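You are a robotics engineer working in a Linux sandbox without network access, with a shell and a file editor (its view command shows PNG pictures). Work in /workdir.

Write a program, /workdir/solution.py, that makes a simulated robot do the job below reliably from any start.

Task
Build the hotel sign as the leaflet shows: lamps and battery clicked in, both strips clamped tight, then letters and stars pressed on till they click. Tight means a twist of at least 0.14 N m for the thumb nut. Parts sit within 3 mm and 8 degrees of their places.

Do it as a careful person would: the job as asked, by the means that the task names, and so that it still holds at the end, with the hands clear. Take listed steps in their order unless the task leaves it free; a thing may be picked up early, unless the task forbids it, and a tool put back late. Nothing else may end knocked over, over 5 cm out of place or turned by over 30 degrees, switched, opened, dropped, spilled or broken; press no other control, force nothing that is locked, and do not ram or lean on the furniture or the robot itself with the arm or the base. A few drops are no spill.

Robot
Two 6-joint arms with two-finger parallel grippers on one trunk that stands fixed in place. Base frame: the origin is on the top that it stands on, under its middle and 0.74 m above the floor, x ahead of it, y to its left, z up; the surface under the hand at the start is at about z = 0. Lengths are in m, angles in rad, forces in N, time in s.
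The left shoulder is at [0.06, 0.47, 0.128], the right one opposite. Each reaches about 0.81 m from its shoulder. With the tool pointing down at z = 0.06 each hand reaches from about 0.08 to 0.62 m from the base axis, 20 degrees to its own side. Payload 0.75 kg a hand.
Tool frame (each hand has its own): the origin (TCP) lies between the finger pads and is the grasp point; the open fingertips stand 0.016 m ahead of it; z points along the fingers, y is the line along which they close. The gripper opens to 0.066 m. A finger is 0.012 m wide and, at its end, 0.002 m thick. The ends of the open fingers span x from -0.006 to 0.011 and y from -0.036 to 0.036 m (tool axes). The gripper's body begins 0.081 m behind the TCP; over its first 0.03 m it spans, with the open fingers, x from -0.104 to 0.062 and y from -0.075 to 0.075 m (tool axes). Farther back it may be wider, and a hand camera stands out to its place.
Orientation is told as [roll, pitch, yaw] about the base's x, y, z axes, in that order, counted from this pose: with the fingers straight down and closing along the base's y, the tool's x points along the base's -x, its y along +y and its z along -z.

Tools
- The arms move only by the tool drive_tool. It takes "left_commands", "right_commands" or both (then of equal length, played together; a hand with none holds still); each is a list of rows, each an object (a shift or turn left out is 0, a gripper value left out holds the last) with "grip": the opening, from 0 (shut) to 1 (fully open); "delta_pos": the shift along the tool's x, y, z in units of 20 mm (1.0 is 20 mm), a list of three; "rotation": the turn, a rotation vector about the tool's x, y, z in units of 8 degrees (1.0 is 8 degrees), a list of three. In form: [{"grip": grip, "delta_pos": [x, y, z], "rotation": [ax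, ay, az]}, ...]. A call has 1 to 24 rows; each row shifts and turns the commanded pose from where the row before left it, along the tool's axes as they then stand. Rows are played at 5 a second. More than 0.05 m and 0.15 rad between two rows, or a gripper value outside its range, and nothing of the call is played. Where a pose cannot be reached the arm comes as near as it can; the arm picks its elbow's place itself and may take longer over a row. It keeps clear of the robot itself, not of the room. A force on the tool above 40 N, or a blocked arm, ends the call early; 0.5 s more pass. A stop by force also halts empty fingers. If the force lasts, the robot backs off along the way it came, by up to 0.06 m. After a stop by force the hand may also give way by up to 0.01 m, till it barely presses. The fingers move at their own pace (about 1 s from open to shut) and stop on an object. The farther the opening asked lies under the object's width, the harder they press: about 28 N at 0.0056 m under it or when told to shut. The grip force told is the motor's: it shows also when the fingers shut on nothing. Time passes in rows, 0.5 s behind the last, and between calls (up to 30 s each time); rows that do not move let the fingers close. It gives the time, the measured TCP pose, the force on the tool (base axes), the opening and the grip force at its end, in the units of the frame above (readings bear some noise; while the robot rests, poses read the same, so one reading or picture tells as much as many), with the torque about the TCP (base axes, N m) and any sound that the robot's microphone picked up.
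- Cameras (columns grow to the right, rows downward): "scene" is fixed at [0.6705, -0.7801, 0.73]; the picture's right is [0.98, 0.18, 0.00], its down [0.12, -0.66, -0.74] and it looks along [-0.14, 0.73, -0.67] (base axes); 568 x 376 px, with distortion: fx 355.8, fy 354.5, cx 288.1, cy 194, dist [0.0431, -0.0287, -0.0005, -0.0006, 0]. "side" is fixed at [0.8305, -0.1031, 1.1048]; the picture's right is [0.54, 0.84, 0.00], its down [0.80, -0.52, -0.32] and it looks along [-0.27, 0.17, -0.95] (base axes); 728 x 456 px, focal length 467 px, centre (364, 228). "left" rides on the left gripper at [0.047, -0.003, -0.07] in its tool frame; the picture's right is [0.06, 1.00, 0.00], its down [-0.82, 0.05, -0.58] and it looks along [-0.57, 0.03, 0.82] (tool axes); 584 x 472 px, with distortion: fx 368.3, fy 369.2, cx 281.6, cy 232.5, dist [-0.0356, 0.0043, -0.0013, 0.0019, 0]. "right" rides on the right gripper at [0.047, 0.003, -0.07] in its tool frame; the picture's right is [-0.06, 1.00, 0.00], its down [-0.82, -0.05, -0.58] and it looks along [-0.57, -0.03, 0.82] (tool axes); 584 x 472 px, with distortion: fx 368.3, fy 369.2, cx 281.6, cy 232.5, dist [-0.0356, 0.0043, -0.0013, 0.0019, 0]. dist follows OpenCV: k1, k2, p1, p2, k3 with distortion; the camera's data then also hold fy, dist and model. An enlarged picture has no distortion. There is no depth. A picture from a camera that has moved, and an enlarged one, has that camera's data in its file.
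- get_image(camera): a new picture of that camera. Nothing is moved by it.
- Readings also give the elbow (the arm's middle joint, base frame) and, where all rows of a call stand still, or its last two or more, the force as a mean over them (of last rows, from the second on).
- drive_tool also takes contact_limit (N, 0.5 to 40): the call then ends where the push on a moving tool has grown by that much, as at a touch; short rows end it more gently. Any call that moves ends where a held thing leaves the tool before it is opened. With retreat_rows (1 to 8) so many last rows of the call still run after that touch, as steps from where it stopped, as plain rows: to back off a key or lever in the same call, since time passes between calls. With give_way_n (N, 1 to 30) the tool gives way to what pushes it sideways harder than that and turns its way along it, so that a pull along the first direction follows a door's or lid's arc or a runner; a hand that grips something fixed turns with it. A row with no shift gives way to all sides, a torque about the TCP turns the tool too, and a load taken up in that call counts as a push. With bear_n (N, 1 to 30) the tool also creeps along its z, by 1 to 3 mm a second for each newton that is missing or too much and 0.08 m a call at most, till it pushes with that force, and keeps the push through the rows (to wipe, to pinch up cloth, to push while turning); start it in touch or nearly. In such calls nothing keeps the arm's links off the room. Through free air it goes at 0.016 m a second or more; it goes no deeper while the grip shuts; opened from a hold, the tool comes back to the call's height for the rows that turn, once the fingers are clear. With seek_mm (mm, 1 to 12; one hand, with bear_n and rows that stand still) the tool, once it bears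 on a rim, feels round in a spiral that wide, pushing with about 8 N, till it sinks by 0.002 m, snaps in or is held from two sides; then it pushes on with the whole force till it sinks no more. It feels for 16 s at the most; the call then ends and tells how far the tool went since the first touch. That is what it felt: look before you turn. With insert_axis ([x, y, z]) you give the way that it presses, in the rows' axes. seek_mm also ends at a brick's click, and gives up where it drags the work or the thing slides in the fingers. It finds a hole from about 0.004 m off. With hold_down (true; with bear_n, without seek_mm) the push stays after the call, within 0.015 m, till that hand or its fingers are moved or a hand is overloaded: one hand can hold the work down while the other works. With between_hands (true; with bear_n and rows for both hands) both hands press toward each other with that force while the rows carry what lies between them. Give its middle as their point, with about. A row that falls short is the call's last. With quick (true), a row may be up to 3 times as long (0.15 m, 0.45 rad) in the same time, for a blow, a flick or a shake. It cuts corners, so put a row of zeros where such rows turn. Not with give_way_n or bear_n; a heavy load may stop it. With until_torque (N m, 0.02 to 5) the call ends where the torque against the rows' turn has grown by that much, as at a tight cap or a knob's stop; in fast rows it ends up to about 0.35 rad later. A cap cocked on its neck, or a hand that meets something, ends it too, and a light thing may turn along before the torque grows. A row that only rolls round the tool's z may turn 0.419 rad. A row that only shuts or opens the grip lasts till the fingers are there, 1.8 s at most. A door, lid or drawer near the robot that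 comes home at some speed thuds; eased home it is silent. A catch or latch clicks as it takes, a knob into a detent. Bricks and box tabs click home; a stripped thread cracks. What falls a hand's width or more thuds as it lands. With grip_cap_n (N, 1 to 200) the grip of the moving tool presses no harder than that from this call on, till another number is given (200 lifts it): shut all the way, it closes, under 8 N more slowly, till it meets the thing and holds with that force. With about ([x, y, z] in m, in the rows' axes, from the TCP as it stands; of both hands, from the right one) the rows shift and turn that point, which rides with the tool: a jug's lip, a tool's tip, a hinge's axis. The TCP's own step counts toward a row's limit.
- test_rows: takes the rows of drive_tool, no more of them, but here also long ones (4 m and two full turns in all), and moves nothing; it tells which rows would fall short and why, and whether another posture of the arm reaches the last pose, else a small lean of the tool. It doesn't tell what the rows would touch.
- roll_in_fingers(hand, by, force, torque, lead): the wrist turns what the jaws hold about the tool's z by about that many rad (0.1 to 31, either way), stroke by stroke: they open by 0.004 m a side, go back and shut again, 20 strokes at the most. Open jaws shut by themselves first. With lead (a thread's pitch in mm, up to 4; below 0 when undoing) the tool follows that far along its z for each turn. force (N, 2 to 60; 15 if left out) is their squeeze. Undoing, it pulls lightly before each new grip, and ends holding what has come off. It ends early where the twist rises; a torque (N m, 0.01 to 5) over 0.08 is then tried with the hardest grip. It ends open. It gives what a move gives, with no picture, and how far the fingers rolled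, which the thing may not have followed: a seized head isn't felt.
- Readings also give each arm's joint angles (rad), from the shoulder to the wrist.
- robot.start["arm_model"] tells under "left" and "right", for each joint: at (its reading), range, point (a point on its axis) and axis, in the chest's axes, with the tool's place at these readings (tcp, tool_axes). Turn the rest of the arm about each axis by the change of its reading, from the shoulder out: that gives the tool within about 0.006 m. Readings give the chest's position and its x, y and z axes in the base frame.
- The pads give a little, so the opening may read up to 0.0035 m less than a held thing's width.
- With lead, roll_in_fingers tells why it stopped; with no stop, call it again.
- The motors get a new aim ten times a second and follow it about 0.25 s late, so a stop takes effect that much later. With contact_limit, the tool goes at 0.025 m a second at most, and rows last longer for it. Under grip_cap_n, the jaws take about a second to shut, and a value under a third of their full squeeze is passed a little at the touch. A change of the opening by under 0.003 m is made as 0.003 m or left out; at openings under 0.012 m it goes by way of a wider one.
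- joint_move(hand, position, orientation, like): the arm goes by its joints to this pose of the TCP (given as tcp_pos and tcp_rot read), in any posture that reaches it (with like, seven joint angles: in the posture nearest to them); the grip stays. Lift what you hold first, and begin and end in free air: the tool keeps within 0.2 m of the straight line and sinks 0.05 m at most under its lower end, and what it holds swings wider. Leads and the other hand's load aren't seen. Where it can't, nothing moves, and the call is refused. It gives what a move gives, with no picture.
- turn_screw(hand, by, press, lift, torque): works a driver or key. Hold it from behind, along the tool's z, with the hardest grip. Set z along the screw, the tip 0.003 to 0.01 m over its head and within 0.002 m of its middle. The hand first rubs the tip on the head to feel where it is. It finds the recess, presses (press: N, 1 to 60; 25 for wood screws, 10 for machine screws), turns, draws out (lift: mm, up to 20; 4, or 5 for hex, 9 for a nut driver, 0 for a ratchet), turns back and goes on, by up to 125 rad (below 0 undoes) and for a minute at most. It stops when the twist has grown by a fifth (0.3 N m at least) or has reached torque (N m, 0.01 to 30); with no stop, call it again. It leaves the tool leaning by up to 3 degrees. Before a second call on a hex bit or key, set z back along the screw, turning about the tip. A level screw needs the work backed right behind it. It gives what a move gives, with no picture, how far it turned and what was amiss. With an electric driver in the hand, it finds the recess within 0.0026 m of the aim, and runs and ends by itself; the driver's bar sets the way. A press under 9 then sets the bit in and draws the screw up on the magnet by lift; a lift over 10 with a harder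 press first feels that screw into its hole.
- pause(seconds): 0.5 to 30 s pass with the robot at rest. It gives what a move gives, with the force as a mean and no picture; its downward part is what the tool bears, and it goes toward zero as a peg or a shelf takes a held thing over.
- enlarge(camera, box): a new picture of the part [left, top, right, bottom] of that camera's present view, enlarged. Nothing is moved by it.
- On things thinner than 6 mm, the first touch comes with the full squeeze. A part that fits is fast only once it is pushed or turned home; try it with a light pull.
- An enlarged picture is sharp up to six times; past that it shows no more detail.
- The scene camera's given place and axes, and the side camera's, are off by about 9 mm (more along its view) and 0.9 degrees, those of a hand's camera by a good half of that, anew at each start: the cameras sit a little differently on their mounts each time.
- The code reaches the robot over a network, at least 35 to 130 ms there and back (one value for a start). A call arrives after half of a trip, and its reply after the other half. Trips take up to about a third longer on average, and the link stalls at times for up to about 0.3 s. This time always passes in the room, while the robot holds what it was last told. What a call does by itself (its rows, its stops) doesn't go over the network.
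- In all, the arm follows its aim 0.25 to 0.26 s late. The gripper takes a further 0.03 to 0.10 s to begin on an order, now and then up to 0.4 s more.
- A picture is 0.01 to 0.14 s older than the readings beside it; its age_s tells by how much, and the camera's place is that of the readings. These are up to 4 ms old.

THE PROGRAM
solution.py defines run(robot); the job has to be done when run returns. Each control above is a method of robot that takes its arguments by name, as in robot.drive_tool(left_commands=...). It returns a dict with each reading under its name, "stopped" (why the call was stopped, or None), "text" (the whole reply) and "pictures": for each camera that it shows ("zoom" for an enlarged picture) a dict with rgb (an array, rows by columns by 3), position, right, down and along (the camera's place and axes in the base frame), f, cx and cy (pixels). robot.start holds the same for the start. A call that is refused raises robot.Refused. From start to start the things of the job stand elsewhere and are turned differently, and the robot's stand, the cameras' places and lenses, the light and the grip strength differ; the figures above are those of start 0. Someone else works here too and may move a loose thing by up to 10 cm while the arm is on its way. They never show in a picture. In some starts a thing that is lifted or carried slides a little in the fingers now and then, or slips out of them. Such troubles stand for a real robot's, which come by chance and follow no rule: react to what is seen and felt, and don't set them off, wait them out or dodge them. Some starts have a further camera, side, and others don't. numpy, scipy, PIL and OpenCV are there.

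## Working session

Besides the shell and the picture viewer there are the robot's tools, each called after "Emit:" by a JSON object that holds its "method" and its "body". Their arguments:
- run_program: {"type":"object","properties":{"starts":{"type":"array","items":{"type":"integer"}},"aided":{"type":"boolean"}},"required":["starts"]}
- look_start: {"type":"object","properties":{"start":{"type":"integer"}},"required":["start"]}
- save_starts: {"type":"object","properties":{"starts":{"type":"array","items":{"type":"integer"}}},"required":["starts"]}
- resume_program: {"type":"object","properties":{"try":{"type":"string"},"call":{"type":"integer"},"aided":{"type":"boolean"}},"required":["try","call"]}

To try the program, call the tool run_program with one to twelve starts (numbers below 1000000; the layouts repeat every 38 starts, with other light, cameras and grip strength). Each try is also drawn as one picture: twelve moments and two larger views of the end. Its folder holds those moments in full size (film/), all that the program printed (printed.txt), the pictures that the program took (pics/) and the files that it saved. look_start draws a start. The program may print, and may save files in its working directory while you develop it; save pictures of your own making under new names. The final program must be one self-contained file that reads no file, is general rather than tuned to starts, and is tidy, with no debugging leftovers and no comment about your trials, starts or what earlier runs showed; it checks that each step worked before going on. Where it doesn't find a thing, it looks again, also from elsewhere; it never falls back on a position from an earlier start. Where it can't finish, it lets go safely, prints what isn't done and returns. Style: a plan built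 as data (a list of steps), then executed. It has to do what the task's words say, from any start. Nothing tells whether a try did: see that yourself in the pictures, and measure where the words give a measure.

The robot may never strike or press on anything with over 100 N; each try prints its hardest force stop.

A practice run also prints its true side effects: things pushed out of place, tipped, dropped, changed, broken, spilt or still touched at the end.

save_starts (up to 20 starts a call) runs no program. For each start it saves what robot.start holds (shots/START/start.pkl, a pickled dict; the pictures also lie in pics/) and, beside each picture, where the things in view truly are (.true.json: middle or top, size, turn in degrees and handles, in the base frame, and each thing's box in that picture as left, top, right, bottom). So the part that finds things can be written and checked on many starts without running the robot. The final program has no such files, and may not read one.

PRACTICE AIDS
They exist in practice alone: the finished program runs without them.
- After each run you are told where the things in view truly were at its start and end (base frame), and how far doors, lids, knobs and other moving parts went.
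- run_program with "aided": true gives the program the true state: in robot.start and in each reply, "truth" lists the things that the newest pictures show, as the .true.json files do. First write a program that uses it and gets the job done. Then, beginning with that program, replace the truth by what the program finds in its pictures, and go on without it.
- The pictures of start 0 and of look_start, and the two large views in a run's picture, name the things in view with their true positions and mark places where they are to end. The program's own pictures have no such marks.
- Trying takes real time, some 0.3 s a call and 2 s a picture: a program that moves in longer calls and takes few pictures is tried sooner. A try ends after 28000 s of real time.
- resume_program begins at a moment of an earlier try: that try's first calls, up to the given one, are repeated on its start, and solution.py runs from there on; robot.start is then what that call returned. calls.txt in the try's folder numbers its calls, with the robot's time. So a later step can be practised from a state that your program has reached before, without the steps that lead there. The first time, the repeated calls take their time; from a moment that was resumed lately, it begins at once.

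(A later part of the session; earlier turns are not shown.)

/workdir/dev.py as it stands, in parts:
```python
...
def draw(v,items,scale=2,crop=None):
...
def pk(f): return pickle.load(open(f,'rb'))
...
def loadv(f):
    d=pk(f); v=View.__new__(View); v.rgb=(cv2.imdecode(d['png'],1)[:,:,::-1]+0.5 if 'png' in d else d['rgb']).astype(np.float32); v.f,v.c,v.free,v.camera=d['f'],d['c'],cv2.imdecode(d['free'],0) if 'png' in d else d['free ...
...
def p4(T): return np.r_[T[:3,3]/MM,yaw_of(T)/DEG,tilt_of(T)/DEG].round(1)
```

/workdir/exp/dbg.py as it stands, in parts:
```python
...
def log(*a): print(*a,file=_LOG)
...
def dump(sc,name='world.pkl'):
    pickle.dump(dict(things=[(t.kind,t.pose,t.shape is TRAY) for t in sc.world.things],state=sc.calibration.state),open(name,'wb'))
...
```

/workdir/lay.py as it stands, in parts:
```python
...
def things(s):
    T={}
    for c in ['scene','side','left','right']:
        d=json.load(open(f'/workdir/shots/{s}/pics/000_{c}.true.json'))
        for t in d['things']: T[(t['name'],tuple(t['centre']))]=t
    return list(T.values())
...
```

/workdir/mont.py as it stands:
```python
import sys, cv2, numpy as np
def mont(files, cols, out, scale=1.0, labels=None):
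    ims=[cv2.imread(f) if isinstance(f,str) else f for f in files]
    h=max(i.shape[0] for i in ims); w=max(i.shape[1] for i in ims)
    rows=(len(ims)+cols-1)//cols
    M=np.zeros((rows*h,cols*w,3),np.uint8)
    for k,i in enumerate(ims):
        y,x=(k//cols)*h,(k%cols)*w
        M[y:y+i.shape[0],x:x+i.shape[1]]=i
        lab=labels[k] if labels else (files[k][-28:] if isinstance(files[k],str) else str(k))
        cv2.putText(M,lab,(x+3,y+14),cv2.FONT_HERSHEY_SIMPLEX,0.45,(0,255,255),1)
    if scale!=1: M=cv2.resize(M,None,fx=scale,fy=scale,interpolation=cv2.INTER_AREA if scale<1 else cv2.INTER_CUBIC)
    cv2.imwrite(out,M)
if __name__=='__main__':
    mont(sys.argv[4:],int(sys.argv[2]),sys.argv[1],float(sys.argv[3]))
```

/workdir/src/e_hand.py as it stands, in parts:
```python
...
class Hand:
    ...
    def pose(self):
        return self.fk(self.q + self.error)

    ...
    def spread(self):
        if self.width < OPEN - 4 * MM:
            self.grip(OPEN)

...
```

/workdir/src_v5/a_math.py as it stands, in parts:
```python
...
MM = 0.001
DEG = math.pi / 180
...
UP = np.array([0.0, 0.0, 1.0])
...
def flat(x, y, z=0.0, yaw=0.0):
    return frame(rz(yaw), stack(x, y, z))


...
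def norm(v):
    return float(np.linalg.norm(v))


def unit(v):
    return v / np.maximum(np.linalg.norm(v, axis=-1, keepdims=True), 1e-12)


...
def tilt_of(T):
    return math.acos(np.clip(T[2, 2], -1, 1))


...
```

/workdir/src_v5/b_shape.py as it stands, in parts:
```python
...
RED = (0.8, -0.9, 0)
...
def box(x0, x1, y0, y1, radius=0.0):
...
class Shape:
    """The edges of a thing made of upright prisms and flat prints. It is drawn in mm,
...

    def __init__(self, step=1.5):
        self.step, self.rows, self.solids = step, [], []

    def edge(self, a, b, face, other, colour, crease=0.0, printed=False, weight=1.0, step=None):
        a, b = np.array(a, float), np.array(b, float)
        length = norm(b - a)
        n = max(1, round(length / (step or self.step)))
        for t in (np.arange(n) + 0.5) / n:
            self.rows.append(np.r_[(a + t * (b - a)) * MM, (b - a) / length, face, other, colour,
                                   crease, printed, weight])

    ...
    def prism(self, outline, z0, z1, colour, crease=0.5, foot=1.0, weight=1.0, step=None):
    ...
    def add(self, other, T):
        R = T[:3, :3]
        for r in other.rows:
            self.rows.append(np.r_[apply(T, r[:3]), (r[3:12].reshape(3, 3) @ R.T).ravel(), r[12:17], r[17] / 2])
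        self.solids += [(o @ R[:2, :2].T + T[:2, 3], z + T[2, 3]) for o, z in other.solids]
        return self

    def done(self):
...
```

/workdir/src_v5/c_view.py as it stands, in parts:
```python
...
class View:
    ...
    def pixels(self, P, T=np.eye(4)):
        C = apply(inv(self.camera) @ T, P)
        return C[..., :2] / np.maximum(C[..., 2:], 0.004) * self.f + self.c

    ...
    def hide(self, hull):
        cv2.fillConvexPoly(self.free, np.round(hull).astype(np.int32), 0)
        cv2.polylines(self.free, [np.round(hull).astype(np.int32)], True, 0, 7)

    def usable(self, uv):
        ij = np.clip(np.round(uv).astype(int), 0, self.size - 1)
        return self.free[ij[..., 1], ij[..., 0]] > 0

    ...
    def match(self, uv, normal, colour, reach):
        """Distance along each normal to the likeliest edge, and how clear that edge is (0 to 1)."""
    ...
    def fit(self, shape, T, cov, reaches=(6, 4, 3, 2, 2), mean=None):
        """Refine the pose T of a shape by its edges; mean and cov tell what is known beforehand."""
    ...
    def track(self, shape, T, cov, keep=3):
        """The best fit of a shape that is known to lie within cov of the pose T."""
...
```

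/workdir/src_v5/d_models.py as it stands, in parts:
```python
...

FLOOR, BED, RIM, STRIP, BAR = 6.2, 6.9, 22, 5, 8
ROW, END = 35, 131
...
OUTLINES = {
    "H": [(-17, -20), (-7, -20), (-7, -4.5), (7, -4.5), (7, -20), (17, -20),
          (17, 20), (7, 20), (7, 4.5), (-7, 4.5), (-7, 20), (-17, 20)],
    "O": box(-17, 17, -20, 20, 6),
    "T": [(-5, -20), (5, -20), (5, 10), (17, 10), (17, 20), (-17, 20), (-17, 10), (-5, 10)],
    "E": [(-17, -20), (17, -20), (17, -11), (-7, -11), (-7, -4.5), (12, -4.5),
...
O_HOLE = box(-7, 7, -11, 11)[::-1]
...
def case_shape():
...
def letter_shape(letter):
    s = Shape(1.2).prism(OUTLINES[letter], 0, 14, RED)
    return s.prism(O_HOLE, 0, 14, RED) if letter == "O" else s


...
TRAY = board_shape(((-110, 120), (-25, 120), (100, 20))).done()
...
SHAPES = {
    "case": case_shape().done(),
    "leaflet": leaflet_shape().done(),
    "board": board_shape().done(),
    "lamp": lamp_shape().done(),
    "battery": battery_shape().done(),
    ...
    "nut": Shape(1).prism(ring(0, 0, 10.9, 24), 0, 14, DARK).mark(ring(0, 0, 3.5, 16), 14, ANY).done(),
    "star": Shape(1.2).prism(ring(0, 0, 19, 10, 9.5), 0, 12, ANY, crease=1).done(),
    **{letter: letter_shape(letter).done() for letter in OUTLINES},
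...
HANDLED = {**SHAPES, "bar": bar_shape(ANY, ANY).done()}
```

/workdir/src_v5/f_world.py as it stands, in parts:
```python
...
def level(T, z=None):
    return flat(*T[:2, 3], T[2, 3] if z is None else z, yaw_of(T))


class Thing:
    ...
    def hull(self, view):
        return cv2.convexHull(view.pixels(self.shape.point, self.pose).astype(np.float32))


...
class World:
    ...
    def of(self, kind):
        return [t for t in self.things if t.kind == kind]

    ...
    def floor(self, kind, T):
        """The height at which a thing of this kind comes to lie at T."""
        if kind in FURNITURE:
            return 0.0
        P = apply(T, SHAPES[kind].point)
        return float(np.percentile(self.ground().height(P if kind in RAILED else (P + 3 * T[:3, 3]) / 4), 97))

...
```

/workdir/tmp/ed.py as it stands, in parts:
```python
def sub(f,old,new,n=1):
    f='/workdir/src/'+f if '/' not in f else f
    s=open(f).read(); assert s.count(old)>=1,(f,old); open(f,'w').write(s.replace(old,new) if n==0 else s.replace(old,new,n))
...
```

View /workdir/tmp/o.png

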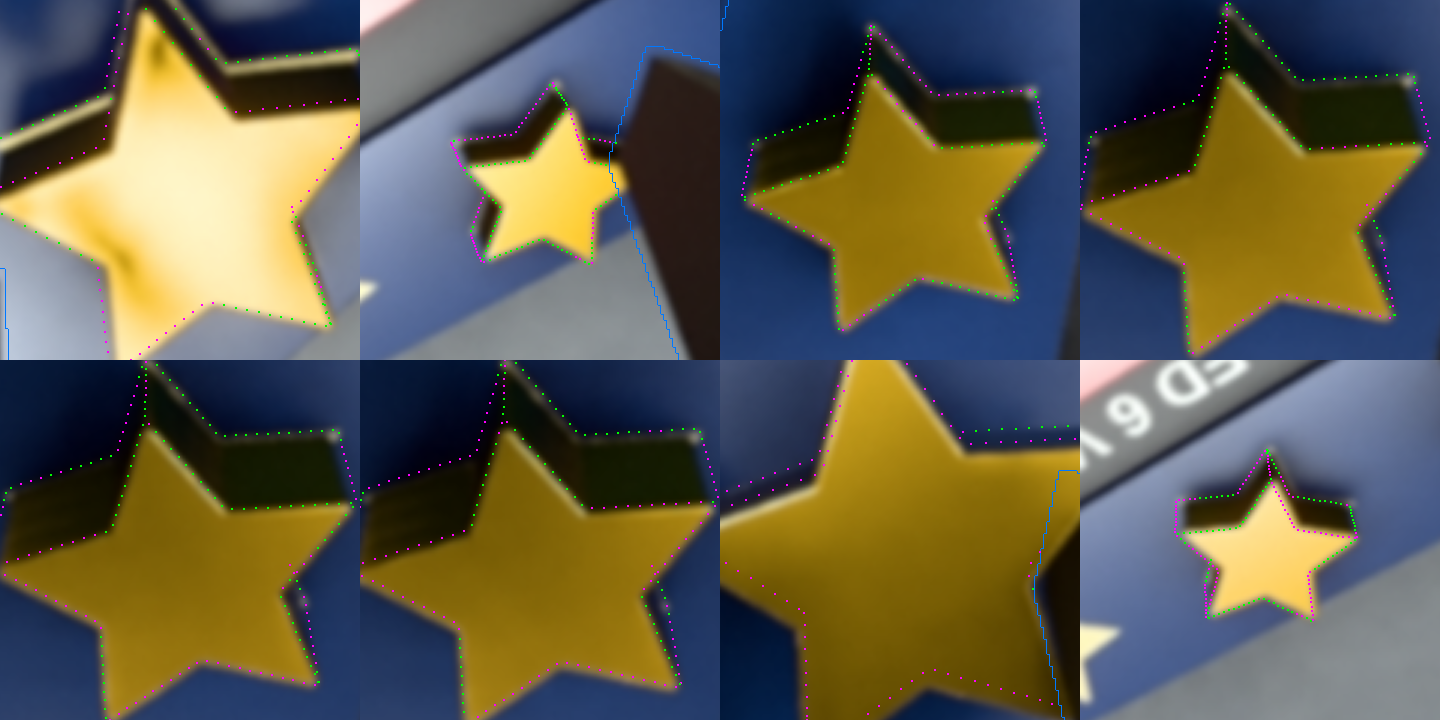

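```bash
cd /workdir; cat exp/e5.py; grep -i -B2 -A4 "seek\|felt" runs/011_start37/log.txt | cut -c1-400 | head -60
```

```text
def choose(h,T,target,zt,yaws=(0,math.pi),flips=(0,math.pi)):
    best=None
    for y in yaws:
      for fl in flips:
        for lean in range(-30,26,5):
            G=tool_at((0,0,zt),y,lean*DEG); P=target@flat(0,0,0,fl)
            room=min(h.room(T@G),h.room(P@G),h.room(shifted(P@G,UP*0.05)),h.room(shifted(T@G,UP*0.06)))
            el=min(h.ik(T@G)[2],h.ik(P@G)[2])
            c=abs(lean)*(1.3 if lean<0 else 1)+60*max(0,0.8-el)
            if room>0 and (best is None or c<best[0]): best=(c,G,fl,lean,el)
    log('choose',best and best[2:]); return best
def run(robot):
    L=Hand(robot,'left')
    C=truth(robot,'case')[0]; lamps=truth(robot,'lamp module')
    C=survey(L,C)
    for i in range(3):
        q=L.q.copy(); t=L.tcp.copy(); L.look(); log('look dq',(L.q-q)*1000,six(offset(t,L.tcp)),'fk',six(offset(t,L.fk(q))))
    for (x,y),off in zip(((76,-35),(-30,35),(0,-35),(-76,-35)),((0,0),(0,2),(2,0),(0,0))):
        place=flat(x*MM,y*MM,FLOOR*MM)
        opts=[(choose(L,T,C@place,0.003),i) for i,T in enumerate(lamps)]; opts=[o for o in opts if o[0]]
        if not opts: continue
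        (c,G,fl,lean,el),i=min(opts,key=lambda o:o[0][0]); T=lamps.pop(i); place=place@flat(0,0,0,fl)
        log('LAMP',x,y,lean,el)
        K=pick(L,'lamp',T,G,0.034)
        hop(L,shifted(C@place,UP*0.05)@inv(K))
        P=lambda z:C@place@flat(off[0]*MM,off[1]*MM,z*MM)@inv(K)
        L.glide(P(22)); K,C,d=both(L,'lamp',K,C,place)
        L.glide(P(12)); q=L.q.copy(); t=L.tcp.copy(); K,C,d=both(L,'lamp',K,C,place); log('look dq',(L.q-q)*1000,six(offset(t,L.tcp)),'fk',six(offset(t,L.fk(q))))
        axis=(L.tcp[:3,:3].T@-UP*0+L.pose[:3,:3].T@-UP).tolist()
        r=L.play([L.aim]*3,bear_n=22,seek_mm=4,insert_axis=axis); log(r['text'].replace('\n',' | ')[:900])
        K,C,d=both(L,'lamp',K,C,place,learn=False)
        L.grip(0.024); L.glide(shifted(L.pose,UP*0.05)); L.jump(L.q+L.lag.mean(0)); see(L,'lamp',C@place,spread(2,3))
  shot 9 both
look dq [ -0.7   6.7 -12.1   3.6   4.   -0.8] [ 1.1 -1.2  0.3  0.2 -0.1  0.1] fk [0.4 0.1 0.2 0.1 0.1 0.1]
l play{'bear_n': 22, 'seek_mm': 4, 'insert_axis': [-0.07564395950082531, 0.004289705371526788, 0.9971256640057276]} t 38.2 tip [484.7  96.4  13.2] dq [  -6  -61  144   -1 -133  -34] lag [  11   15 -126   -7  122   35] F [-6.4, 10.6, 10.0] w 0.0172 33.3  [('the left tool went since the first touch', [-0.0057, 0.0004, -0.0039])]
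time: 38.2 | left_tcp_pos: [0.484, 0.1009, 0.0269] | left_tcp_rot: [-0.049, 0.106, 1.824] | left_force: [-6.4, 10.6, 10.0] | left_mean force: [0.11, 1.53, 10.97] | left_moment: [-0.05, -0.22, -0.13] | left_width: 0.0172 | left_gripper_force: 33.3 | left_joint angles: [0.709, 0.759, 0.0, 1.08, 0.023, 1.187, 2.527] | left_elbow: [0.2498, 0.308, 0.3049] | right_tcp_pos: [0.3874, -0.6274, 0.2013] | ri
  both sup 0.90 0.79 rel [-0.  -0.   4.2 -2.2  3.1  1. ] K [ 2.8 -0.  17.9] case [468.4  15.4  -0.3 102.6   0.6]
  shot 10 both
l play t 40.8 tip [484.7  96.4  13.2] dq [ 0 -4  8 -3 -3  0] lag [  11   15 -126   -7  122   35] F [-0.6, -0.1, -0.6] w 0.0241 0.1  
--
  shot 16 both
look dq [ -0.1   5.1 -10.8   4.8   4.   -2.9] [ 1.2 -1.3  0.1  0.2 -0.   0. ] fk [ 0.2  0.1 -0.1  0.1  0.  -0. ]
l play{'bear_n': 22, 'seek_mm': 4, 'insert_axis': [-0.346277546583568, 0.011349463481852864, 0.9380634575607021]} t 72.2 tip [440.2 -22.8   8.9] dq [   5  -52  149  -48 -189   52] lag [ -12    0 -128   44  168  -55] F [-1.3, 3.0, 2.2] w 0.0172 32.6 stopped in row 3 (left hand): it sank and bears again, or is held from two sides; the commanded pose is now the measured one [('the left tool went sinc
time: 72.2 | left_tcp_pos: [0.4364, -0.0148, 0.0202] | left_tcp_rot: [-0.058, 0.44, 1.808] | left_force: [-1.3, 3.0, 2.2] | left_mean force: [0.75, -1.37, 10.83] | left_moment: [-0.28, 0.02, 0.0] | left_width: 0.0172 | left_gripper_force: 32.6 | left_joint angles: [0.864, 0.763, 0.0, 1.159, 0.195, 0.808, 2.578] | left_elbow: [0.222, 0.2799, 0.3039] | right_tcp_pos: [0.3874, -0.6275, 0.2015] | righ
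  both sup 0.91 0.87 rel [-0.2 -0.5  2.1 -1.1  2.9 -0.1] K [ 3.7  0.1 16.9] case [467.6  14.3  -0.1 104.    0.3]
  shot 17 both
l play t 73.4 tip [440.5 -22.9  10.1] dq [ 0 -5  9 -4 -6  0] lag [ -12    2 -128   43  168  -52] F [0.5, 0.9, 0.3] w 0.0238 0.1  
--
  shot 23 both
look dq [  0.1   5.2 -10.8   2.2   4.2  -0.7] [ 1.  -1.1  0.2  0.1  0.   0.1] fk [-0.5  0.3  0.6 -0.1 -0.   0. ]
l play{'bear_n': 22, 'seek_mm': 4, 'insert_axis': [-0.4321403639599586, 0.008760352669987436, 0.901763806136425]} t 105.6 tip [517.6  33.7   9.7] dq [ -1  -7  62   9 -79 -21] lag [  2  -5 -63 -13  76  24] F [4.3, 1.1, 6.9] w 0.0172 33.0  [('the left tool went since the first touch', [-0.0012, 0.004, -0.0082])]
time: 105.6 | left_tcp_pos: [0.5129, 0.0416, 0.0203] | left_tcp_rot: [-0.035, 0.44, 1.806] | left_force: [4.3, 1.1, 6.9] | left_mean force: [-0.39, -0.16, 10.85] | left_moment: [-0.42, -0.22, 0.25] | left_width: 0.0172 | left_gripper_force: 33.0 | left_joint angles: [0.682, 0.834, 0.0, 1.023, 0.293, 0.929, 2.361] | left_elbow: [0.2631, 0.3041, 0.285] | right_tcp_pos: [0.3874, -0.6274, 0.2016] | ri
  both sup 0.91 0.47 rel [ 1.8 -0.6  2.1 -1.1 -3.1  3.3] K [ 1.6  0.1 16.2] case [483.9  26.9   0.3 100.9   0.3]
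  shot 24 both
l play t 107.7 tip [517.8  33.5  10.4] dq [ 0 -5 10 -5 -6  3] lag [  2  -5 -61 -13  75  24] F [-4.1, 3.0, -1.8] w 0.0238 0.1  
```

```bash
cd /workdir; sed -n 1149,1486p runs/024_start27/log.txt | grep -v "^     " | cut -c1-210
```

```text
STEP 22 press on the star call 1095 t 1362.8 cpu 167 MB 286
  route star [469 274   2  17   3] ('left', 'lean', 5, 'open', 47, 'tip', [1, -3, 5], 'elbow 1.36')
  thing 0.75 [458.2 274.7  -1.9  17.8   0.7] change [-10.1   3.4  -3.2  -1.3   2.    0.6] v296
  route star [458 275  -2  18   1] ('left', 'lean', 7, 'open', 47, 'tip', [1, -3, 5], 'elbow 1.41')
  thing 0.78 [459.1 273.7  -1.5  18.    0.8] change [ 0.5 -1.2  0.3 -0.8 -0.3  0.2] v297
  thing 0.79 [458.6 273.7   2.2  18.9   2.1] change [-0.4  0.1  3.7 -0.8  2.6  0.9] v298
  load 0.93 K [ 4.7  3.  20.3] v299
  onward 2.6 ([525, 293, 6, 20, 0], 'REST', 'lean', 7, 'elbow 1.10') tip [ 3.1 -1.3  4.6] firm [inf]
  route star [525 292   6  20   0] ('left', 'lean', 8, 'open', 47, 'tip', [1, -3, 5], 'elbow 1.09')
  thing 0.81 [524.1 291.2  -2.1  19.7   0.1] change [-0.8 -0.8 -7.8 -0.1 -0.  -0.1] v300
  thing 0.80 [524.5 291.4   2.5  20.1   2.8] change [ 0.4  0.1  4.6 -1.8  2.   0.4] v301
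  load 0.91 K [ 3.2  3.  20.2] v302
  onward 0.2 ([470, 129, 27, 59, 0], 'SEAT', 'lean', 8, 'elbow 1.04') tip [ 2.  -2.4  4.7] firm [0.]
  sight 0.75 rel [ 6.7  6.4 60.2  1.  -2.1 -1.1] K [ 3.3  2.9 19.7] case 0.05 [440.3  64.4   0.8 -83.5   1.6] v303
  sight 0.82 rel [-1.4  1.9 27.6 -0.2  0.2  0.3] K [ 3.4  2.9 19.7] case 0.55 [441.4  64.5   0.1 -83.7   1.2] v304
   case 0.48 None err [-0.  -0.4  1.2  0.1  0.6  0.3] v305
!!! TROUBLE in sight the case can't be made out v306
  onward 1.6 ([488, 318, 6, 0, 0], 'REST', 'lean', 8, 'elbow 1.27') tip [ 2.  -2.3  4.1] firm [0.]
   case 0.72 [442.4  63.1   0.1 -83.9   0.2] err [ 0.1 -0.5  1.  -0.5 -0.2  0.3] v307
  shots v308
  route star [526 404   3  65   2] ('left', 'lean', 7, 'open', 47, 'tip', [-2, -2, 5], 'elbow 1.16')
  thing 0.76 [527.2 404.    0.2  65.2   1.2] change [ 0.4 -0.6 -2.5  0.3  2.9  0.2] v309
  thing 0.80 [527.8 405.1   1.8  65.5   2.3] change [ 1.2 -0.   1.6 -0.   1.1  0.3] v310
!!! TROUBLE in see_load the star has slipped out of the fingers v311
   case 0.68 [443.5  62.4   0.  -83.9   0.1] err [ 0.1 -0.5  1.1 -0.6 -0.3  0.4] v312
  find {'star': 1} star 0.87/1.00 [537 403   6  47   0]
  shots v313
  route star [472 469   1   2  16] ('left', 'lean', 8, 'open', 47, 'tip', [3, 1, 5], 'elbow 1.55')
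  thing 0.80 [472.6 468.7   2.3   2.5  18.9] change [ 0.8 -0.5  1.  -3.2  1.1  0.8] v314
  thing 0.74 [472.4 470.6   3.5   2.6  18.4] change [-0.2  1.4  1.8  0.5 -0.6  0. ] v315
  load 0.86 K [ 3.6  2.9 21.6] v316
  onward 0.2 ([472, 126, 27, -156, 0], 'SEAT', 'lean', -7, 'elbow 1.03') tip [ 3.3 -0.1  5.9] firm [0.]
  sight 0.90 rel [ 2.4 -8.3 79.9  0.1  0.1  0.1] K [ 3.7  3.  21.6] case 0.70 [443.2  62.5   0.2 -83.8   0.1] v317
  sight 0.90 rel [ 1.4 -1.1 25.9  0.5 -0.1 -0. ] K [ 3.6  3.  21.6] case 0.67 [443.3  61.8   0.1 -83.5   0.3] v318
  sight 0.91 rel [-0.1 -1.9 12.9 -0.1  0.4 -0.3] K [ 3.6  3.  21.6] case 0.62 [443.6  61.7  -0.1 -83.3   0.2] v319
  sight 0.90 rel [ 0.6  0.1 11.2  0.1  1.6  0.3] K [ 3.6  3.  21.5] case 0.66 [443.8  62.2   0.8 -83.9   1. ] v320
  sight 0.89 rel [-0.3  0.3  3.4  0.7  2.2  0.3] K [ 3.6  3.  21.5] case 0.62 [443.6  62.4   0.7 -84.1   1. ] v321
  WEAK PRESS
  sight 0.91 rel [-0.9  1.3 -1.4  0.9  2.6  0.1] K [ 3.4  3.  21.7] case 0.63 [443.6  63.1   0.9 -84.3   1.2] v322
  laid rel [-1.3  1.6 -3.   1.9 -0.2 -0.4] case 0.74 [444.   62.   -0.  -83.8   0.3] v323
  laid rel [-1.2  1.4 -2.6  1.5 -0.1 -0.4] case 0.71 [444.2  62.1  -0.1 -83.7   0.3] v324
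  KEPT star [-60.  35.  27. -72.   0.] v325
STEP 23 press on the star call 1187 t 1459.6 cpu 180 MB 286
  route star [537 403   6  47   0] ('left', 'lean', 22, 'open', 47, 'tip', [-2, 2, 6], 'elbow 0.94')
  thing 0.77 [539.5 406.4  -5.   47.    5.5] change [  4.2   0.3 -11.3  -2.1   5.1  -0.2] v326
  route star [540 406  -5  47   6] None
!!! TROUBLE in pick no way is seen to bring the star to its place v327
   case 0.69 [444.9  62.   -0.  -84.3   0.2] err [ 0.1 -0.3  0.9 -0.5 -0.4  0.7] v328
  shots v329
  DRAG [445  62   0 -84   0] ('->', [436, 65, 0, -81, 0], 'left', [-95, 35, 22], 'lean', 0, 1)
   case 0.08 [445.   61.8   0.8 -84.1   0.5] err [ 0.1 -0.3  1.  -0.1 -0.2  0.8] v330
   case 0.69 [436.2  63.5  -0.  -80.8   0.2] err [ 0.  -0.4  0.9 -0.  -0.4  0.8] v331
  DRAG [436  64   0 -81   0] None
  route star [495 313   3   1   1] ('left', 'lean', 14, 'open', 47, 'tip', [-2, -2, 6], 'elbow 1.06')
  thing 0.75 [493.6 315.8  -0.5   0.7   0.7] change [-1.1  2.6 -3.7  0.3  1.3 -0.6] v332
  thing 0.73 [492.8 315.2   2.4   1.6   0.7] change [-0.8 -0.6  2.9 -0.2 -0.2  0.9] v333
  load 0.79 K [ 1.4  2.7 18.8] v334
  onward 0.5 ([471, 69, 27, 135, 0], 'SEAT', 'lean', 16, 'elbow 0.94') tip [-2.9 -1.4  3.8] firm [0.]
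  sight 0.83 rel [11.2 -7.6 62.  -0.4 -2.7 -0.4] K [ 1.5  2.6 18.5] case 0.10 [435.3  64.7   0.2 -80.9   0.3] v335
  sight 0.79 rel [ 0.9  0.5 26.9 -0.9  0.1 -0.2] K [ 1.5  2.5 18.3] case 0.59 [435.3  65.4   0.2 -81.2   0.5] v336
  sight 0.79 rel [ 2.  -0.5 10.4 -0.2 -0.4 -0.1] K [ 1.6  2.6 18. ] case 0.62 [435.9  65.4   0.1 -81.4   0.3] v337
  sight 0.81 rel [ 0.7 -0.4  9.7 -0.1 -0.1  0. ] K [ 1.7  2.5 17.7] case 0.62 [435.7  65.2  -0.1 -81.4   0.2] v338
  sight 0.82 rel [-0.1 -0.6 11.  -0.2 -0.1  0.2] K [ 1.7  2.4 17.6] case 0.62 [435.7  65.2  -0.  -81.4   0.2] v339
  sight 0.72 rel [-1.9 -0.2  6.7  0.2  1.5  0.3] K [ 1.9  2.4 17.3] case 0.64 [435.2  64.9   0.2 -81.5   0.2] v340
  sight 0.80 rel [ 0.8 -0.2 10.7  0.2  0.3  0. ] K [ 1.8  2.5 17.5] case 0.62 [435.7  65.2  -0.  -81.5   0.1] v341
  sight 0.71 rel [-0.2 -0.3  5.7  0.3  1.2  0.2] K [ 1.9  2.5 17.3] case 0.64 [435.2  64.8  -0.  -81.5   0.1] v342
  KEPT star [   0.   35.   27. -144.    0.] v343
STEP 24 press on the star call 1238 t 1528.8 cpu 196 MB 286
  route star [540 404   3  46   1] ('left', 'lean', 37, 'open', 47, 'tip', [0, -4, 7], 'elbow 1.16')
  thing 0.77 [534.4 407.    0.6  46.5   0.2] change [-1.5  5.9 -2.   0.4  0.3  1. ] v344
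  thing 0.81 [533.5 405.4   0.8  46.3   6.7] change [-1.8 -0.4  0.2 -3.7  5.3 -0.2] v345
  load 0.76 K [-3.5  2.6 20.9] v346
  onward 5.1 ([550, 368, 3, 60, 0], 'REST', 'lean', 38, 'elbow 1.29') tip [-0.3 -3.9  8.8] firm [inf]
  route star [549 368   3  60   0] ('left', 'lean', 37, 'open', 47, 'tip', [0, -4, 7], 'elbow 1.30')
  thing 0.77 [549.9 368.8  -0.6  60.1   0.3] change [ 0.7 -0.2 -3.8  0.3  0.   0.1] v347
  thing 0.69 [549.2 368.8   1.   60.    0.2] change [-0.4  0.6  1.6 -0.2  0.2 -0.1] v348
  load 0.82 K [-1.5  2.4 19.8] v349
  onward 5.1 ([550, 368, 3, 60, 0], 'REST', 'lean', 39, 'elbow 1.32') tip [ 0.5 -3.   6.7] firm [0.]
  route star [550 368   3  60   0] ('left', 'lean', 37, 'open', 47, 'tip', [0, -4, 7], 'elbow 1.30')
  thing 0.77 [550.7 369.3   0.6  60.1   0.5] change [ 1.8 -0.1 -2.6  0.5  0.   0.4] v350
  thing 0.68 [549.7 368.8   1.6  59.2   1.1] change [-1.   0.6  0.9 -0.5  1.1 -0.9] v351
  load 0.84 K [-0.8  2.4 19.6] v352
  onward 5.1 ([550, 368, 3, 40, 0], 'REST', 'lean', 39, 'elbow 1.04') tip [ 0.8 -2.7  6.1] firm [0.]
  route star [549 368   3  40   0] ('left', 'lean', 37, 'open', 47, 'tip', [0, -4, 7], 'elbow 1.04')
  thing 0.75 [550.2 368.3   0.7  40.6   0.4] change [ 1.4 -0.7 -2.6  0.4 -0.   0.7] v353
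  thing 0.67 [549.8 367.4   1.3  39.8   2.5] change [-0.8 -0.4  0.6 -1.9  2.1 -0.9] v354
  load 0.63 K [ 6.8 -2.  26.9] v355
  onward 5.2 ([550, 368, 3, 40, 0], 'REST', 'lean', 41, 'elbow 1.11') tip [5.6 8.  6.9] firm [inf]
!!! TROUBLE in fetch the star doesn't get into a hand that reaches its place v356
   case 0.68 [435.4  64.1   0.  -81.4   0.3] err [ 0.1 -0.6  1.3 -0.  -0.4  1.5] v357
  shots v358
  DRAG [435  64   0 -81   0] ('->', [453, 59, 0, -88, 0], 'left', [-95, 35, 22], 'lean', 0, 2)
   case 0.08 [435.5  63.9   1.  -81.4   0.6] err [ 0.1 -0.5  1.3  0.3 -0.4  1.4] v359
   case 0.67 [451.7  60.4  -0.  -87.5   0.3] err [ 0.2 -0.5  1.1 -0.1 -0.4  1.4] v360
  DRAG [452  60   0 -87   0] None
  route star [553 368   6  36   0] ('left', 'lean', -33, 'open', 47, 'tip', [0, -4, 7], 'elbow 1.69')
  thing 0.82 [551.7 369.6   3.6  36.5   1. ] change [-0.3  2.1 -2.4 -0.7 -1.2  0.1] v361
  thing 0.79 [551.1 369.7   4.2  36.5   1.1] change [-0.4  0.4  0.7  0.2 -0.2 -0.1] v362
  load 0.87 K [ 7.5  2.5 19.1] v363
  onward 2.5 ([489, 2, 27, -15, 0], 'SEAT', 'lean', -33, 'elbow 1.02') tip [-0.8 -2.6  5. ] firm [0.]
  sight 0.91 rel [-20.7  15.4  80.   -1.1  -0.5   0.3] K [ 7.3  2.5 19.5] case 0.67 [451.7  61.    0.1 -87.6   0.1] v364
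  sight 0.89 rel [-1.7  1.3 20.5  0.7  0.3  0.2] K [ 7.3  2.6 19.7] case 0.61 [451.6  61.   -0.  -87.9   0.4] v365
  sight 0.89 rel [-1.3  0.9  7.8 -0.   0.3 -0.1] K [ 7.3  2.6 19.7] case 0.55 [451.1  60.9  -0.  -87.5   0.1] v366
  sight 0.89 rel [-0.5 -0.2 10.4 -0.2  0.3  0. ] K [ 7.2  2.6 19.8] case 0.58 [451.2  60.4  -0.1 -87.6   0.1] v367
  sight 0.89 rel [ 0.9 -0.6  4.8 -1.1 -0.8  0. ] K [ 7.2  2.6 19.7] case 0.51 [450.6  60.9   0.3 -87.4   0.1] v368
   case 0.48 None err [ 0.  -0.2  0.8 -0.1 -0.5  1.3] v369
!!! TROUBLE in sight the case can't be made out v370
  onward inf False tip [-3.3 -0.6 -0.5] firm [inf]
   case 0.65 [452.2  59.   -0.  -87.6   0.2] err [ 0.2 -0.1  0.5 -0.4 -0.1  1.5] v371
  find {'star': 1} star 0.79/1.06 [483  13  28  59   0]
  shots v372
  route star [483  13  28  59   0] ('right', 'lean', 22, 'open', 47, 'tip', [-1, -3, 6], 'elbow 0.61')
  thing 0.84 [482.6  11.4  33.8  59.   13.3] change [ -1.2  -0.4   5.7 -11.2   6.5   0. ] v373
  route star [483  11  34  59  13] ('right', 'lean', 28, 'open', 47, 'tip', [4, -1, 7], 'elbow 0.65')
  thing 0.84 [481.9  12.2  31.4  59.2  13.6] change [ 0.6  1.5 -2.1 -1.  -1.1  0.1] v374
  thing 0.82 [481.9  12.2  31.4  59.4  14.2] change [ 0.1 -0.  -0.   0.2  1.6  0.3] v375
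  load 0.83 K [-2.6 -2.6 20.4] v376
  onward 1.3 ([490, 1, 27, 56, 0], 'SEAT', 'lean', 41, 'elbow 0.92') tip [ 2.9 -1.2  8.1] firm [0.]
  sight 0.84 rel [-26.5 -16.6  61.3   0.3   1.7   0.2] K [-2.8 -2.6 20.5] case 0.68 [451.8  59.3  -0.  -87.3   0.5] v377
  sight 0.80 rel [-1.4 -1.7 22.6  0.1  0.3  0.1] K [-2.6 -2.6 20.3] case 0.61 [451.8  59.4   0.  -87.2   0.6] v378
  sight 0.76 rel [-0.9 -1.3 12.6 -0.4 -0.5 -0.2] K [-2.5 -2.6 20.2] case 0.60 [452.4  60.2  -0.3 -87.1   0.6] v379
  sight 0.79 rel [-1.1  0.4 14.3  0.2 -1.3  0.3] K [-2.4 -2.6 20.5] case 0.62 [452.6  60.7  -0.2 -86.9   0.5] v380
  sight 0.73 rel [-0.4 -0.5 10.  -0.3 -1.8 -0.1] K [-2.5 -2.5 20.3] case 0.62 [453.4  61.6  -0.  -87.    0.4] v381
  sight 0.84 rel [ 0.5  0.   4.9  0.  -3.4 -0. ] K [-2.4 -2.6 20.5] case 0.61 [453.7  61.7   0.1 -86.9   0.3] v382
  WEAK PRESS
  sight 0.84 rel [ 0.7  0.6  1.  -0.2 -3.5  0.2] K [-2.4 -2.6 20.5] case 0.60 [453.   61.4  -0.1 -86.9   0.4] v383
  laid rel [ 1.1  1.1  0.5  0.8 -1.9 -0. ] case 0.63 [453.2  61.9   0.  -87.2   0.1] v384
  laid rel [ 1.   1.2  0.3  1.3 -1.7  0.3] case 0.64 [453.4  61.4   0.2 -86.7   0.7] v385
  KEPT star [ 60.  35.  27. 144.   0.] v386
STEP 25 take the hands away call 1390 t 1704.6 cpu 217 MB 286
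```

```bash
cd /workdir; cat > tmp/c3.py <<'E'
from dev import *
import re,os
# along-ray bias of loose things against the level they lie on
rows=[]
for run in sorted(glob.glob('runs/02[1-4]*')):
    if not os.path.exists(run+'/world.pkl'): continue
    w=World()
    for k,T,tr in pk(run+'/world.pkl')['things']:
        t=Thing(k,T); w.things.append(t)
        if tr: t.shape=TRAY
    for b in w.of('board'): b.pose=level(b.pose,0)
    kind=None
    for l in open(run+'/log.txt'):
        m=re.match(r'  route (\w+( strip)?) ',l)
        if m: kind=m[1]
        m=re.match(r'  thing .* (v\d+)',l)
        if m and os.path.exists(f'{run}/{m[1]}_thing.pkl'):
            v,P=loadv(f'{run}/{m[1]}_thing.pkl'); T=P[0]
            if tilt_of(T)>7*DEG: continue
            z=w.floor(kind,T); fit=v.track(HANDLED[kind],T,spread(8,2),2); T=fit.pose
            ray=T[:3,3]-v.camera[:3,3]; d=norm(ray)
            rows.append((kind,run,m[1],d*1000,(z-T[2,3])/(-ray[2]/d)*1000,z))
pickle.dump(rows,open('tmp/c3.pkl','wb'))
for k in sorted(set(r[0] for r in rows)):
    for lo,hi in ((0,135),(135,300)):
        A=np.array([r[3:5] for r in rows if r[0]==k and lo<r[3]<hi])
        if len(A): print(k,len(A),'dist %.0f'%A[:,0].mean(),'too far by',np.median(A[:,1]).round(1),'+-',A[:,1].std().round(1))
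E
PYTHONPATH=$PYTHONPATH:. python3 tmp/c3.py; PYTHONPATH=$PYTHONPATH:. python3 tmp/bias.py 024_start27
```

```text
E 1 dist 126 too far by 2.6 +- 0.0
E 2 dist 167 too far by 3.4 +- 0.1
H 1 dist 123 too far by 0.6 +- 0.0
H 1 dist 176 too far by 0.7 +- 0.0
L 2 dist 126 too far by 1.8 +- 0.9
L 3 dist 187 too far by 8.8 +- 3.7
O 1 dist 127 too far by 4.4 +- 0.0
O 1 dist 181 too far by 2.3 +- 0.0
T 2 dist 120 too far by 1.9 +- 0.0
T 2 dist 173 too far by 5.1 +- 1.7
bar 15 dist 121 too far by 0.8 +- 13.6
bar 17 dist 171 too far by 1.1 +- 11.4
battery 12 dist 128 too far by 0.5 +- 1.0
battery 14 dist 180 too far by 0.2 +- 2.7
lamp 24 dist 127 too far by -1.4 +- 6.4
lamp 43 dist 170 too far by -1.2 +- 3.9
letter strip 6 dist 122 too far by -0.8 +- 0.9
letter strip 6 dist 163 too far by -0.1 +- 1.1
nut 9 dist 126 too far by 0.8 +- 7.0
nut 9 dist 179 too far by 0.0 +- 7.0
star 9 dist 124 too far by 4.1 +- 0.7
star 11 dist 177 too far by 7.6 +- 2.2
star strip 6 dist 119 too far by -0.8 +- 3.2
star strip 7 dist 166 too far by -0.7 +- 3.9
E 0 20 end 2 dist 124 along 1.4 +-0.0 across [ 0.2  0.2 -0.1] sup 0.66
H 20 35 end 2 dist 128 along 2.8 +-0.6 across [-0.1  0.1  0. ] sup 0.78
H 45 70 end 3 dist 161 along 2.8 +-0.3 across [-0.1  0.1  0.1] sup 0.77
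O 35 45 end 4 dist 138 along 0.9 +-0.5 across [-0.5  0.1  0.4] sup 0.78
T 20 35 end 3 dist 134 along 2.4 +-0.3 across [-0.1  0.2  0. ] sup 0.75
bar 0 20 side 4 dist 127 along 0.2 +-0.8 across [-0.1  0.4 -0. ] sup 0.74
lamp 20 35 side 2 dist 144 along 0.9 +-0.2 across [-0.1 -0.3  0.2] sup 0.66
lamp 45 70 end 2 dist 160 along -0.6 +-0.2 across [ 0.  -0.1 -0. ] sup 0.78
```

```bash
cd /workdir; cat tmp/ed.py; cp -r src src_v6; python3 - <<'E'
import sys; sys.path.insert(0,'tmp')
from ed import *
sub('src/b_shape.py','''    def __init__(self, step=1.5):
        self.step, self.rows, self.solids = step, [], []
''','''    def __init__(self, step=1.5, bevel=0.0):
        self.step, self.bevel, self.rows, self.solids = step, bevel, [], []
''')
sub('src/b_shape.py','''        a, b = np.array(a, float), np.array(b, float)
        length''','''        a, b = np.array([a, b], float) - self.bevel * np.add(face, other)
        length''')
sub('src/d_models.py','s = Shape(1.2).prism(OUTLINES[letter], 0, 14, RED)','s = Shape(1.2, BEVEL).prism(OUTLINES[letter], 0, 14, RED)')
sub('src/d_models.py','"star": Shape(1.2).prism','"star": Shape(1.2, BEVEL).prism')
sub('src/d_models.py','FLOOR, BED, RIM, STRIP, BAR = 6.2, 6.9, 22, 5, 8','FLOOR, BED, RIM, STRIP, BAR, BEVEL = 6.2, 6.9, 22, 5, 8, 0.3')
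E
PYTHONPATH=$PYTHONPATH:. python3 tmp/c3.py | grep -v "bar\|strip\|nut\|lamp\|batt"; PYTHONPATH=$PYTHONPATH:. python3 tmp/bias.py 024_start27
```

```text
def sub(f,old,new,n=1):
    f='/workdir/src/'+f if '/' not in f else f
    s=open(f).read(); assert s.count(old)>=1,(f,old); open(f,'w').write(s.replace(old,new) if n==0 else s.replace(old,new,n))
def between(f,a,b,new):
    f='/workdir/src/'+f if '/' not in f else f
    s=open(f).read(); i=s.index(a); j=s.index(b,i) if b else len(s); open(f,'w').write(s[:i]+new+s[j:])
E 1 dist 124 too far by 0.5 +- 0.0
E 2 dist 165 too far by 0.7 +- 0.0
H 1 dist 121 too far by -1.2 +- 0.0
H 1 dist 172 too far by -2.5 +- 0.0
L 2 dist 122 too far by -1.4 +- 0.2
L 3 dist 180 too far by -0.5 +- 1.0
O 1 dist 125 too far by 2.5 +- 0.0
O 1 dist 178 too far by -0.3 +- 0.0
T 2 dist 118 too far by -0.5 +- 0.2
T 2 dist 168 too far by 0.0 +- 0.1
star 9 dist 120 too far by 0.5 +- 0.9
star 11 dist 171 too far by 2.6 +- 2.3
E 0 20 end 2 dist 124 along -1.0 +-0.3 across [ 0.3  0.7 -0.1] sup 0.62
H 20 35 end 2 dist 128 along 0.1 +-0.3 across [ 0.1  0.1 -0. ] sup 0.77
H 45 70 end 3 dist 161 along 0.3 +-0.2 across [-0.2  0.1  0.2] sup 0.70
O 35 45 end 4 dist 138 along -1.5 +-0.4 across [-0.4  0.1  0.3] sup 0.62
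T 20 35 end 3 dist 134 along -0.5 +-0.1 across [ 0.1  0.2 -0.1] sup 0.81
bar 0 20 side 4 dist 127 along 0.2 +-0.8 across [-0.1  0.4 -0. ] sup 0.74
lamp 20 35 side 2 dist 144 along 0.9 +-0.2 across [-0.1 -0.3  0.2] sup 0.66
lamp 45 70 end 2 dist 160 along -0.6 +-0.2 across [ 0.  -0.1 -0. ] sup 0.78
```

```bash
cd /workdir; cat > tmp/c4.py <<'E'
from dev import *
run='runs/024_start27'
print([f.split('/')[-1] for f in sorted(glob.glob(run+'/v2[45]*.pkl'))])
data=[]
for n in range(245,254):
    v,P=loadv(glob.glob(f'{run}/v{n}_*.pkl')[0]); data.append((v,P[0]))
for n in (256,257,258,259,260,261,262,263,264,265,266,267,268,357,307,312):
    f=glob.glob(f'{run}/v{n}_*.pkl')[0]
    if 'sight' in f or 'case' in f:
        v,P=loadv(f); T=P[-1]@flat(-46*MM,-35*MM,27*MM)
        if v.usable(v.pixels(SHAPES['O'].point,T)).mean()>0.7: data.append((v,T))
print(len(data))
for rad,hx,hy,hr,b in [(6,7,11,0,0),(6,7,11,0,.24),(6,7,10,0,.24),(6,7,10,2,.24),(6,7,10.5,2,.24),(6,7,11,2,.24),(7,7,10.5,2,.24),(8,7,10.5,2,.24),(5,7,10.5,2,.24),(6,6.5,10.5,2,.24),(7,7,10.5,2,0),(7,7,11,2,0),(7,7,11,1,0.1)]:
    s=Shape(1.2,b).prism(box(-17,17,-20,20,rad),0,14,RED).prism(box(-hx,hx,-hy,hy,hr)[::-1],0,14,RED).done()
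    out=[]
    for v,T in data:
        fit=v.track(s,T,spread(3,2),2); ray=unit(T[:3,3]-v.camera[:3,3]); out.append((fit.support,(fit.pose[:3,3]-T[:3,3])@ray*1000))
    out=np.array(out); print(rad,hx,hy,hr,b,out[:9].mean(0),out[9:].mean(0))
ims=[]
s=Shape(1.2,.24).prism(box(-17,17,-20,20,7),0,14,RED).prism(box(-7,7,-10.5,10.5,2)[::-1],0,14,RED).done()
for v,T in [data[i] for i in (1,3,7,10,12,-1)]:
    T=v.track(s,T,spread(3,2),2).pose;c=v.pixels(UP*0.006,T); ims.append(draw(v,[(s,T)],2,(c[0],c[1],115)))
cv2.imwrite('tmp/o.png',np.vstack([np.hstack(ims[i:i+3]) for i in range(0,len(ims),3)]))
E
PYTHONPATH=$PYTHONPATH:. python3 tmp/c4.py
```

```text
['v240_sight.pkl', 'v241_sight.pkl', 'v242_laid.pkl', 'v243_laid.pkl', 'v244_kept.pkl', 'v245_thing.pkl', 'v246_thing.pkl', 'v247_load.pkl', 'v248_sight.pkl', 'v249_sight.pkl', 'v250_sight.pkl', 'v251_sight.pkl', 'v252_sight.pkl', 'v253_sight.pkl', 'v254_kept.pkl', 'v255_thing.pkl', 'v256_thing.pkl', 'v257_load.pkl', 'v258_thing.pkl', 'v259_thing.pkl']
19
6 7 11 0 0 [ 0.73 -0.  ] [0.75 0.52]
6 7 11 0 0.24 [ 0.72 -1.38] [ 0.65 -1.87]
6 7 10 0 0.24 [ 0.71 -1.33] [ 0.65 -2.12]
6 7 10 2 0.24 [ 0.71 -1.33] [ 0.66 -2.07]
6 7 10.5 2 0.24 [ 0.73 -1.32] [ 0.69 -1.78]
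6 7 11 2 0.24 [ 0.73 -1.36] [ 0.66 -1.87]
7 7 10.5 2 0.24 [ 0.66 -1.68] [ 0.67 -3.09]
8 7 10.5 2 0.24 [ 0.59 -1.6 ] [ 0.63 -3.97]
5 7 10.5 2 0.24 [ 0.66 -1.15] [ 0.67 -1.1 ]
6 6.5 10.5 2 0.24 [ 0.68 -1.41] [ 0.74 -1.77]
7 7 10.5 2 0 [ 0.63 -0.35] [ 0.73 -0.56]
7 7 11 2 0 [ 0.67 -0.32] [ 0.74 -0.42]
7 7 11 1 0.1 [ 0.67 -0.89] [ 0.68 -1.71]
```

View /workdir/tmp/o.png

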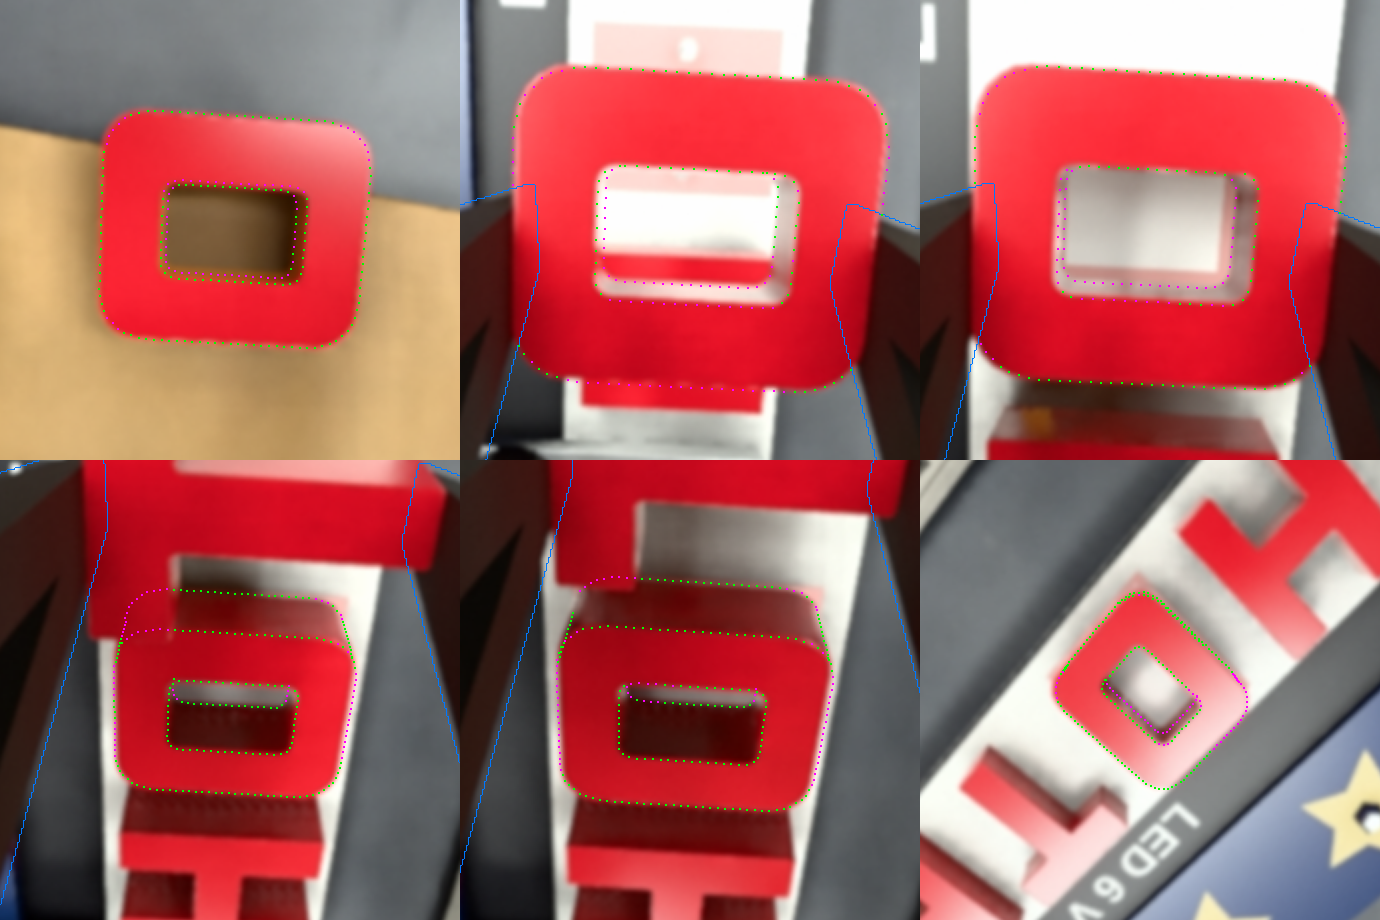

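```bash
cd /workdir; python3 - <<'E'
import sys; sys.path.insert(0,'tmp')
from ed import *
sub('src/d_models.py','''    s = Shape(1.2, BEVEL).prism(OUTLINES[letter], 0, 14, RED)
    return s.prism(O_HOLE, 0, 14, RED) if letter == "O" else s''','''    s = Shape(1.2, bevel=0.24 * (letter != "O")).prism(OUTLINES[letter], 0, 14, RED)
    return s.prism(O_HOLE, 0, 14, RED) if letter == "O" else s''')
sub('src/d_models.py','"star": Shape(1.2, BEVEL).prism','"star": Shape(1.2, bevel=0.33).prism')
sub('src/d_models.py','FLOOR, BED, RIM, STRIP, BAR, BEVEL = 6.2, 6.9, 22, 5, 8, 0.3','FLOOR, BED, RIM, STRIP, BAR = 6.2, 6.9, 22, 5, 8')
E
cat > tmp/c5.py <<'E'
from dev import *
run='runs/024_start27'
def cshape(built):
    s=case_shape()
    for kk,seat in built: s.add(SHAPES[kk],seat)
    return s.done()
ims=[]
for n in map(int,sys.argv[1:]):
    f=glob.glob(f'{run}/v{n}_*.pkl')[0]; v,P=loadv(f); s=cshape(v.built)
    if 'sight' in f: v.hide(Thing('star',P[0]).hull(v))
    fit=v.track(s,level(P[-1],0),spread(2,1)); print(n,round(fit.support,2),round(fit.share,2),p4(fit.pose),p4(P[-1]))
    ims.append(draw(v,[(s,fit.pose)],1.25))
cv2.imwrite('tmp/o.png',np.vstack([np.hstack(ims[i:i+2]) for i in range(0,len(ims),2)]))
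E
PYTHONPATH=$PYTHONPATH:. python3 tmp/c5.py 304 321 368 382
```

```text
304 0.56 0.23 [441.3  64.6   0.1 -83.7   1.6] [441.4  65.2  -0.6 -83.9   1.2]
321 0.63 0.14 [443.4  62.5   1.  -84.2   1.3] [444.   62.1   0.2 -84.2   1.1]
368 0.57 0.12 [451.   60.6   0.5 -87.2   0.3] [451.2  60.4   0.1 -87.3   0.1]
382 0.63 0.23 [454.   61.8   0.1 -87.    0.8] [454.1  62.1  -1.1 -86.8   0.2]
```

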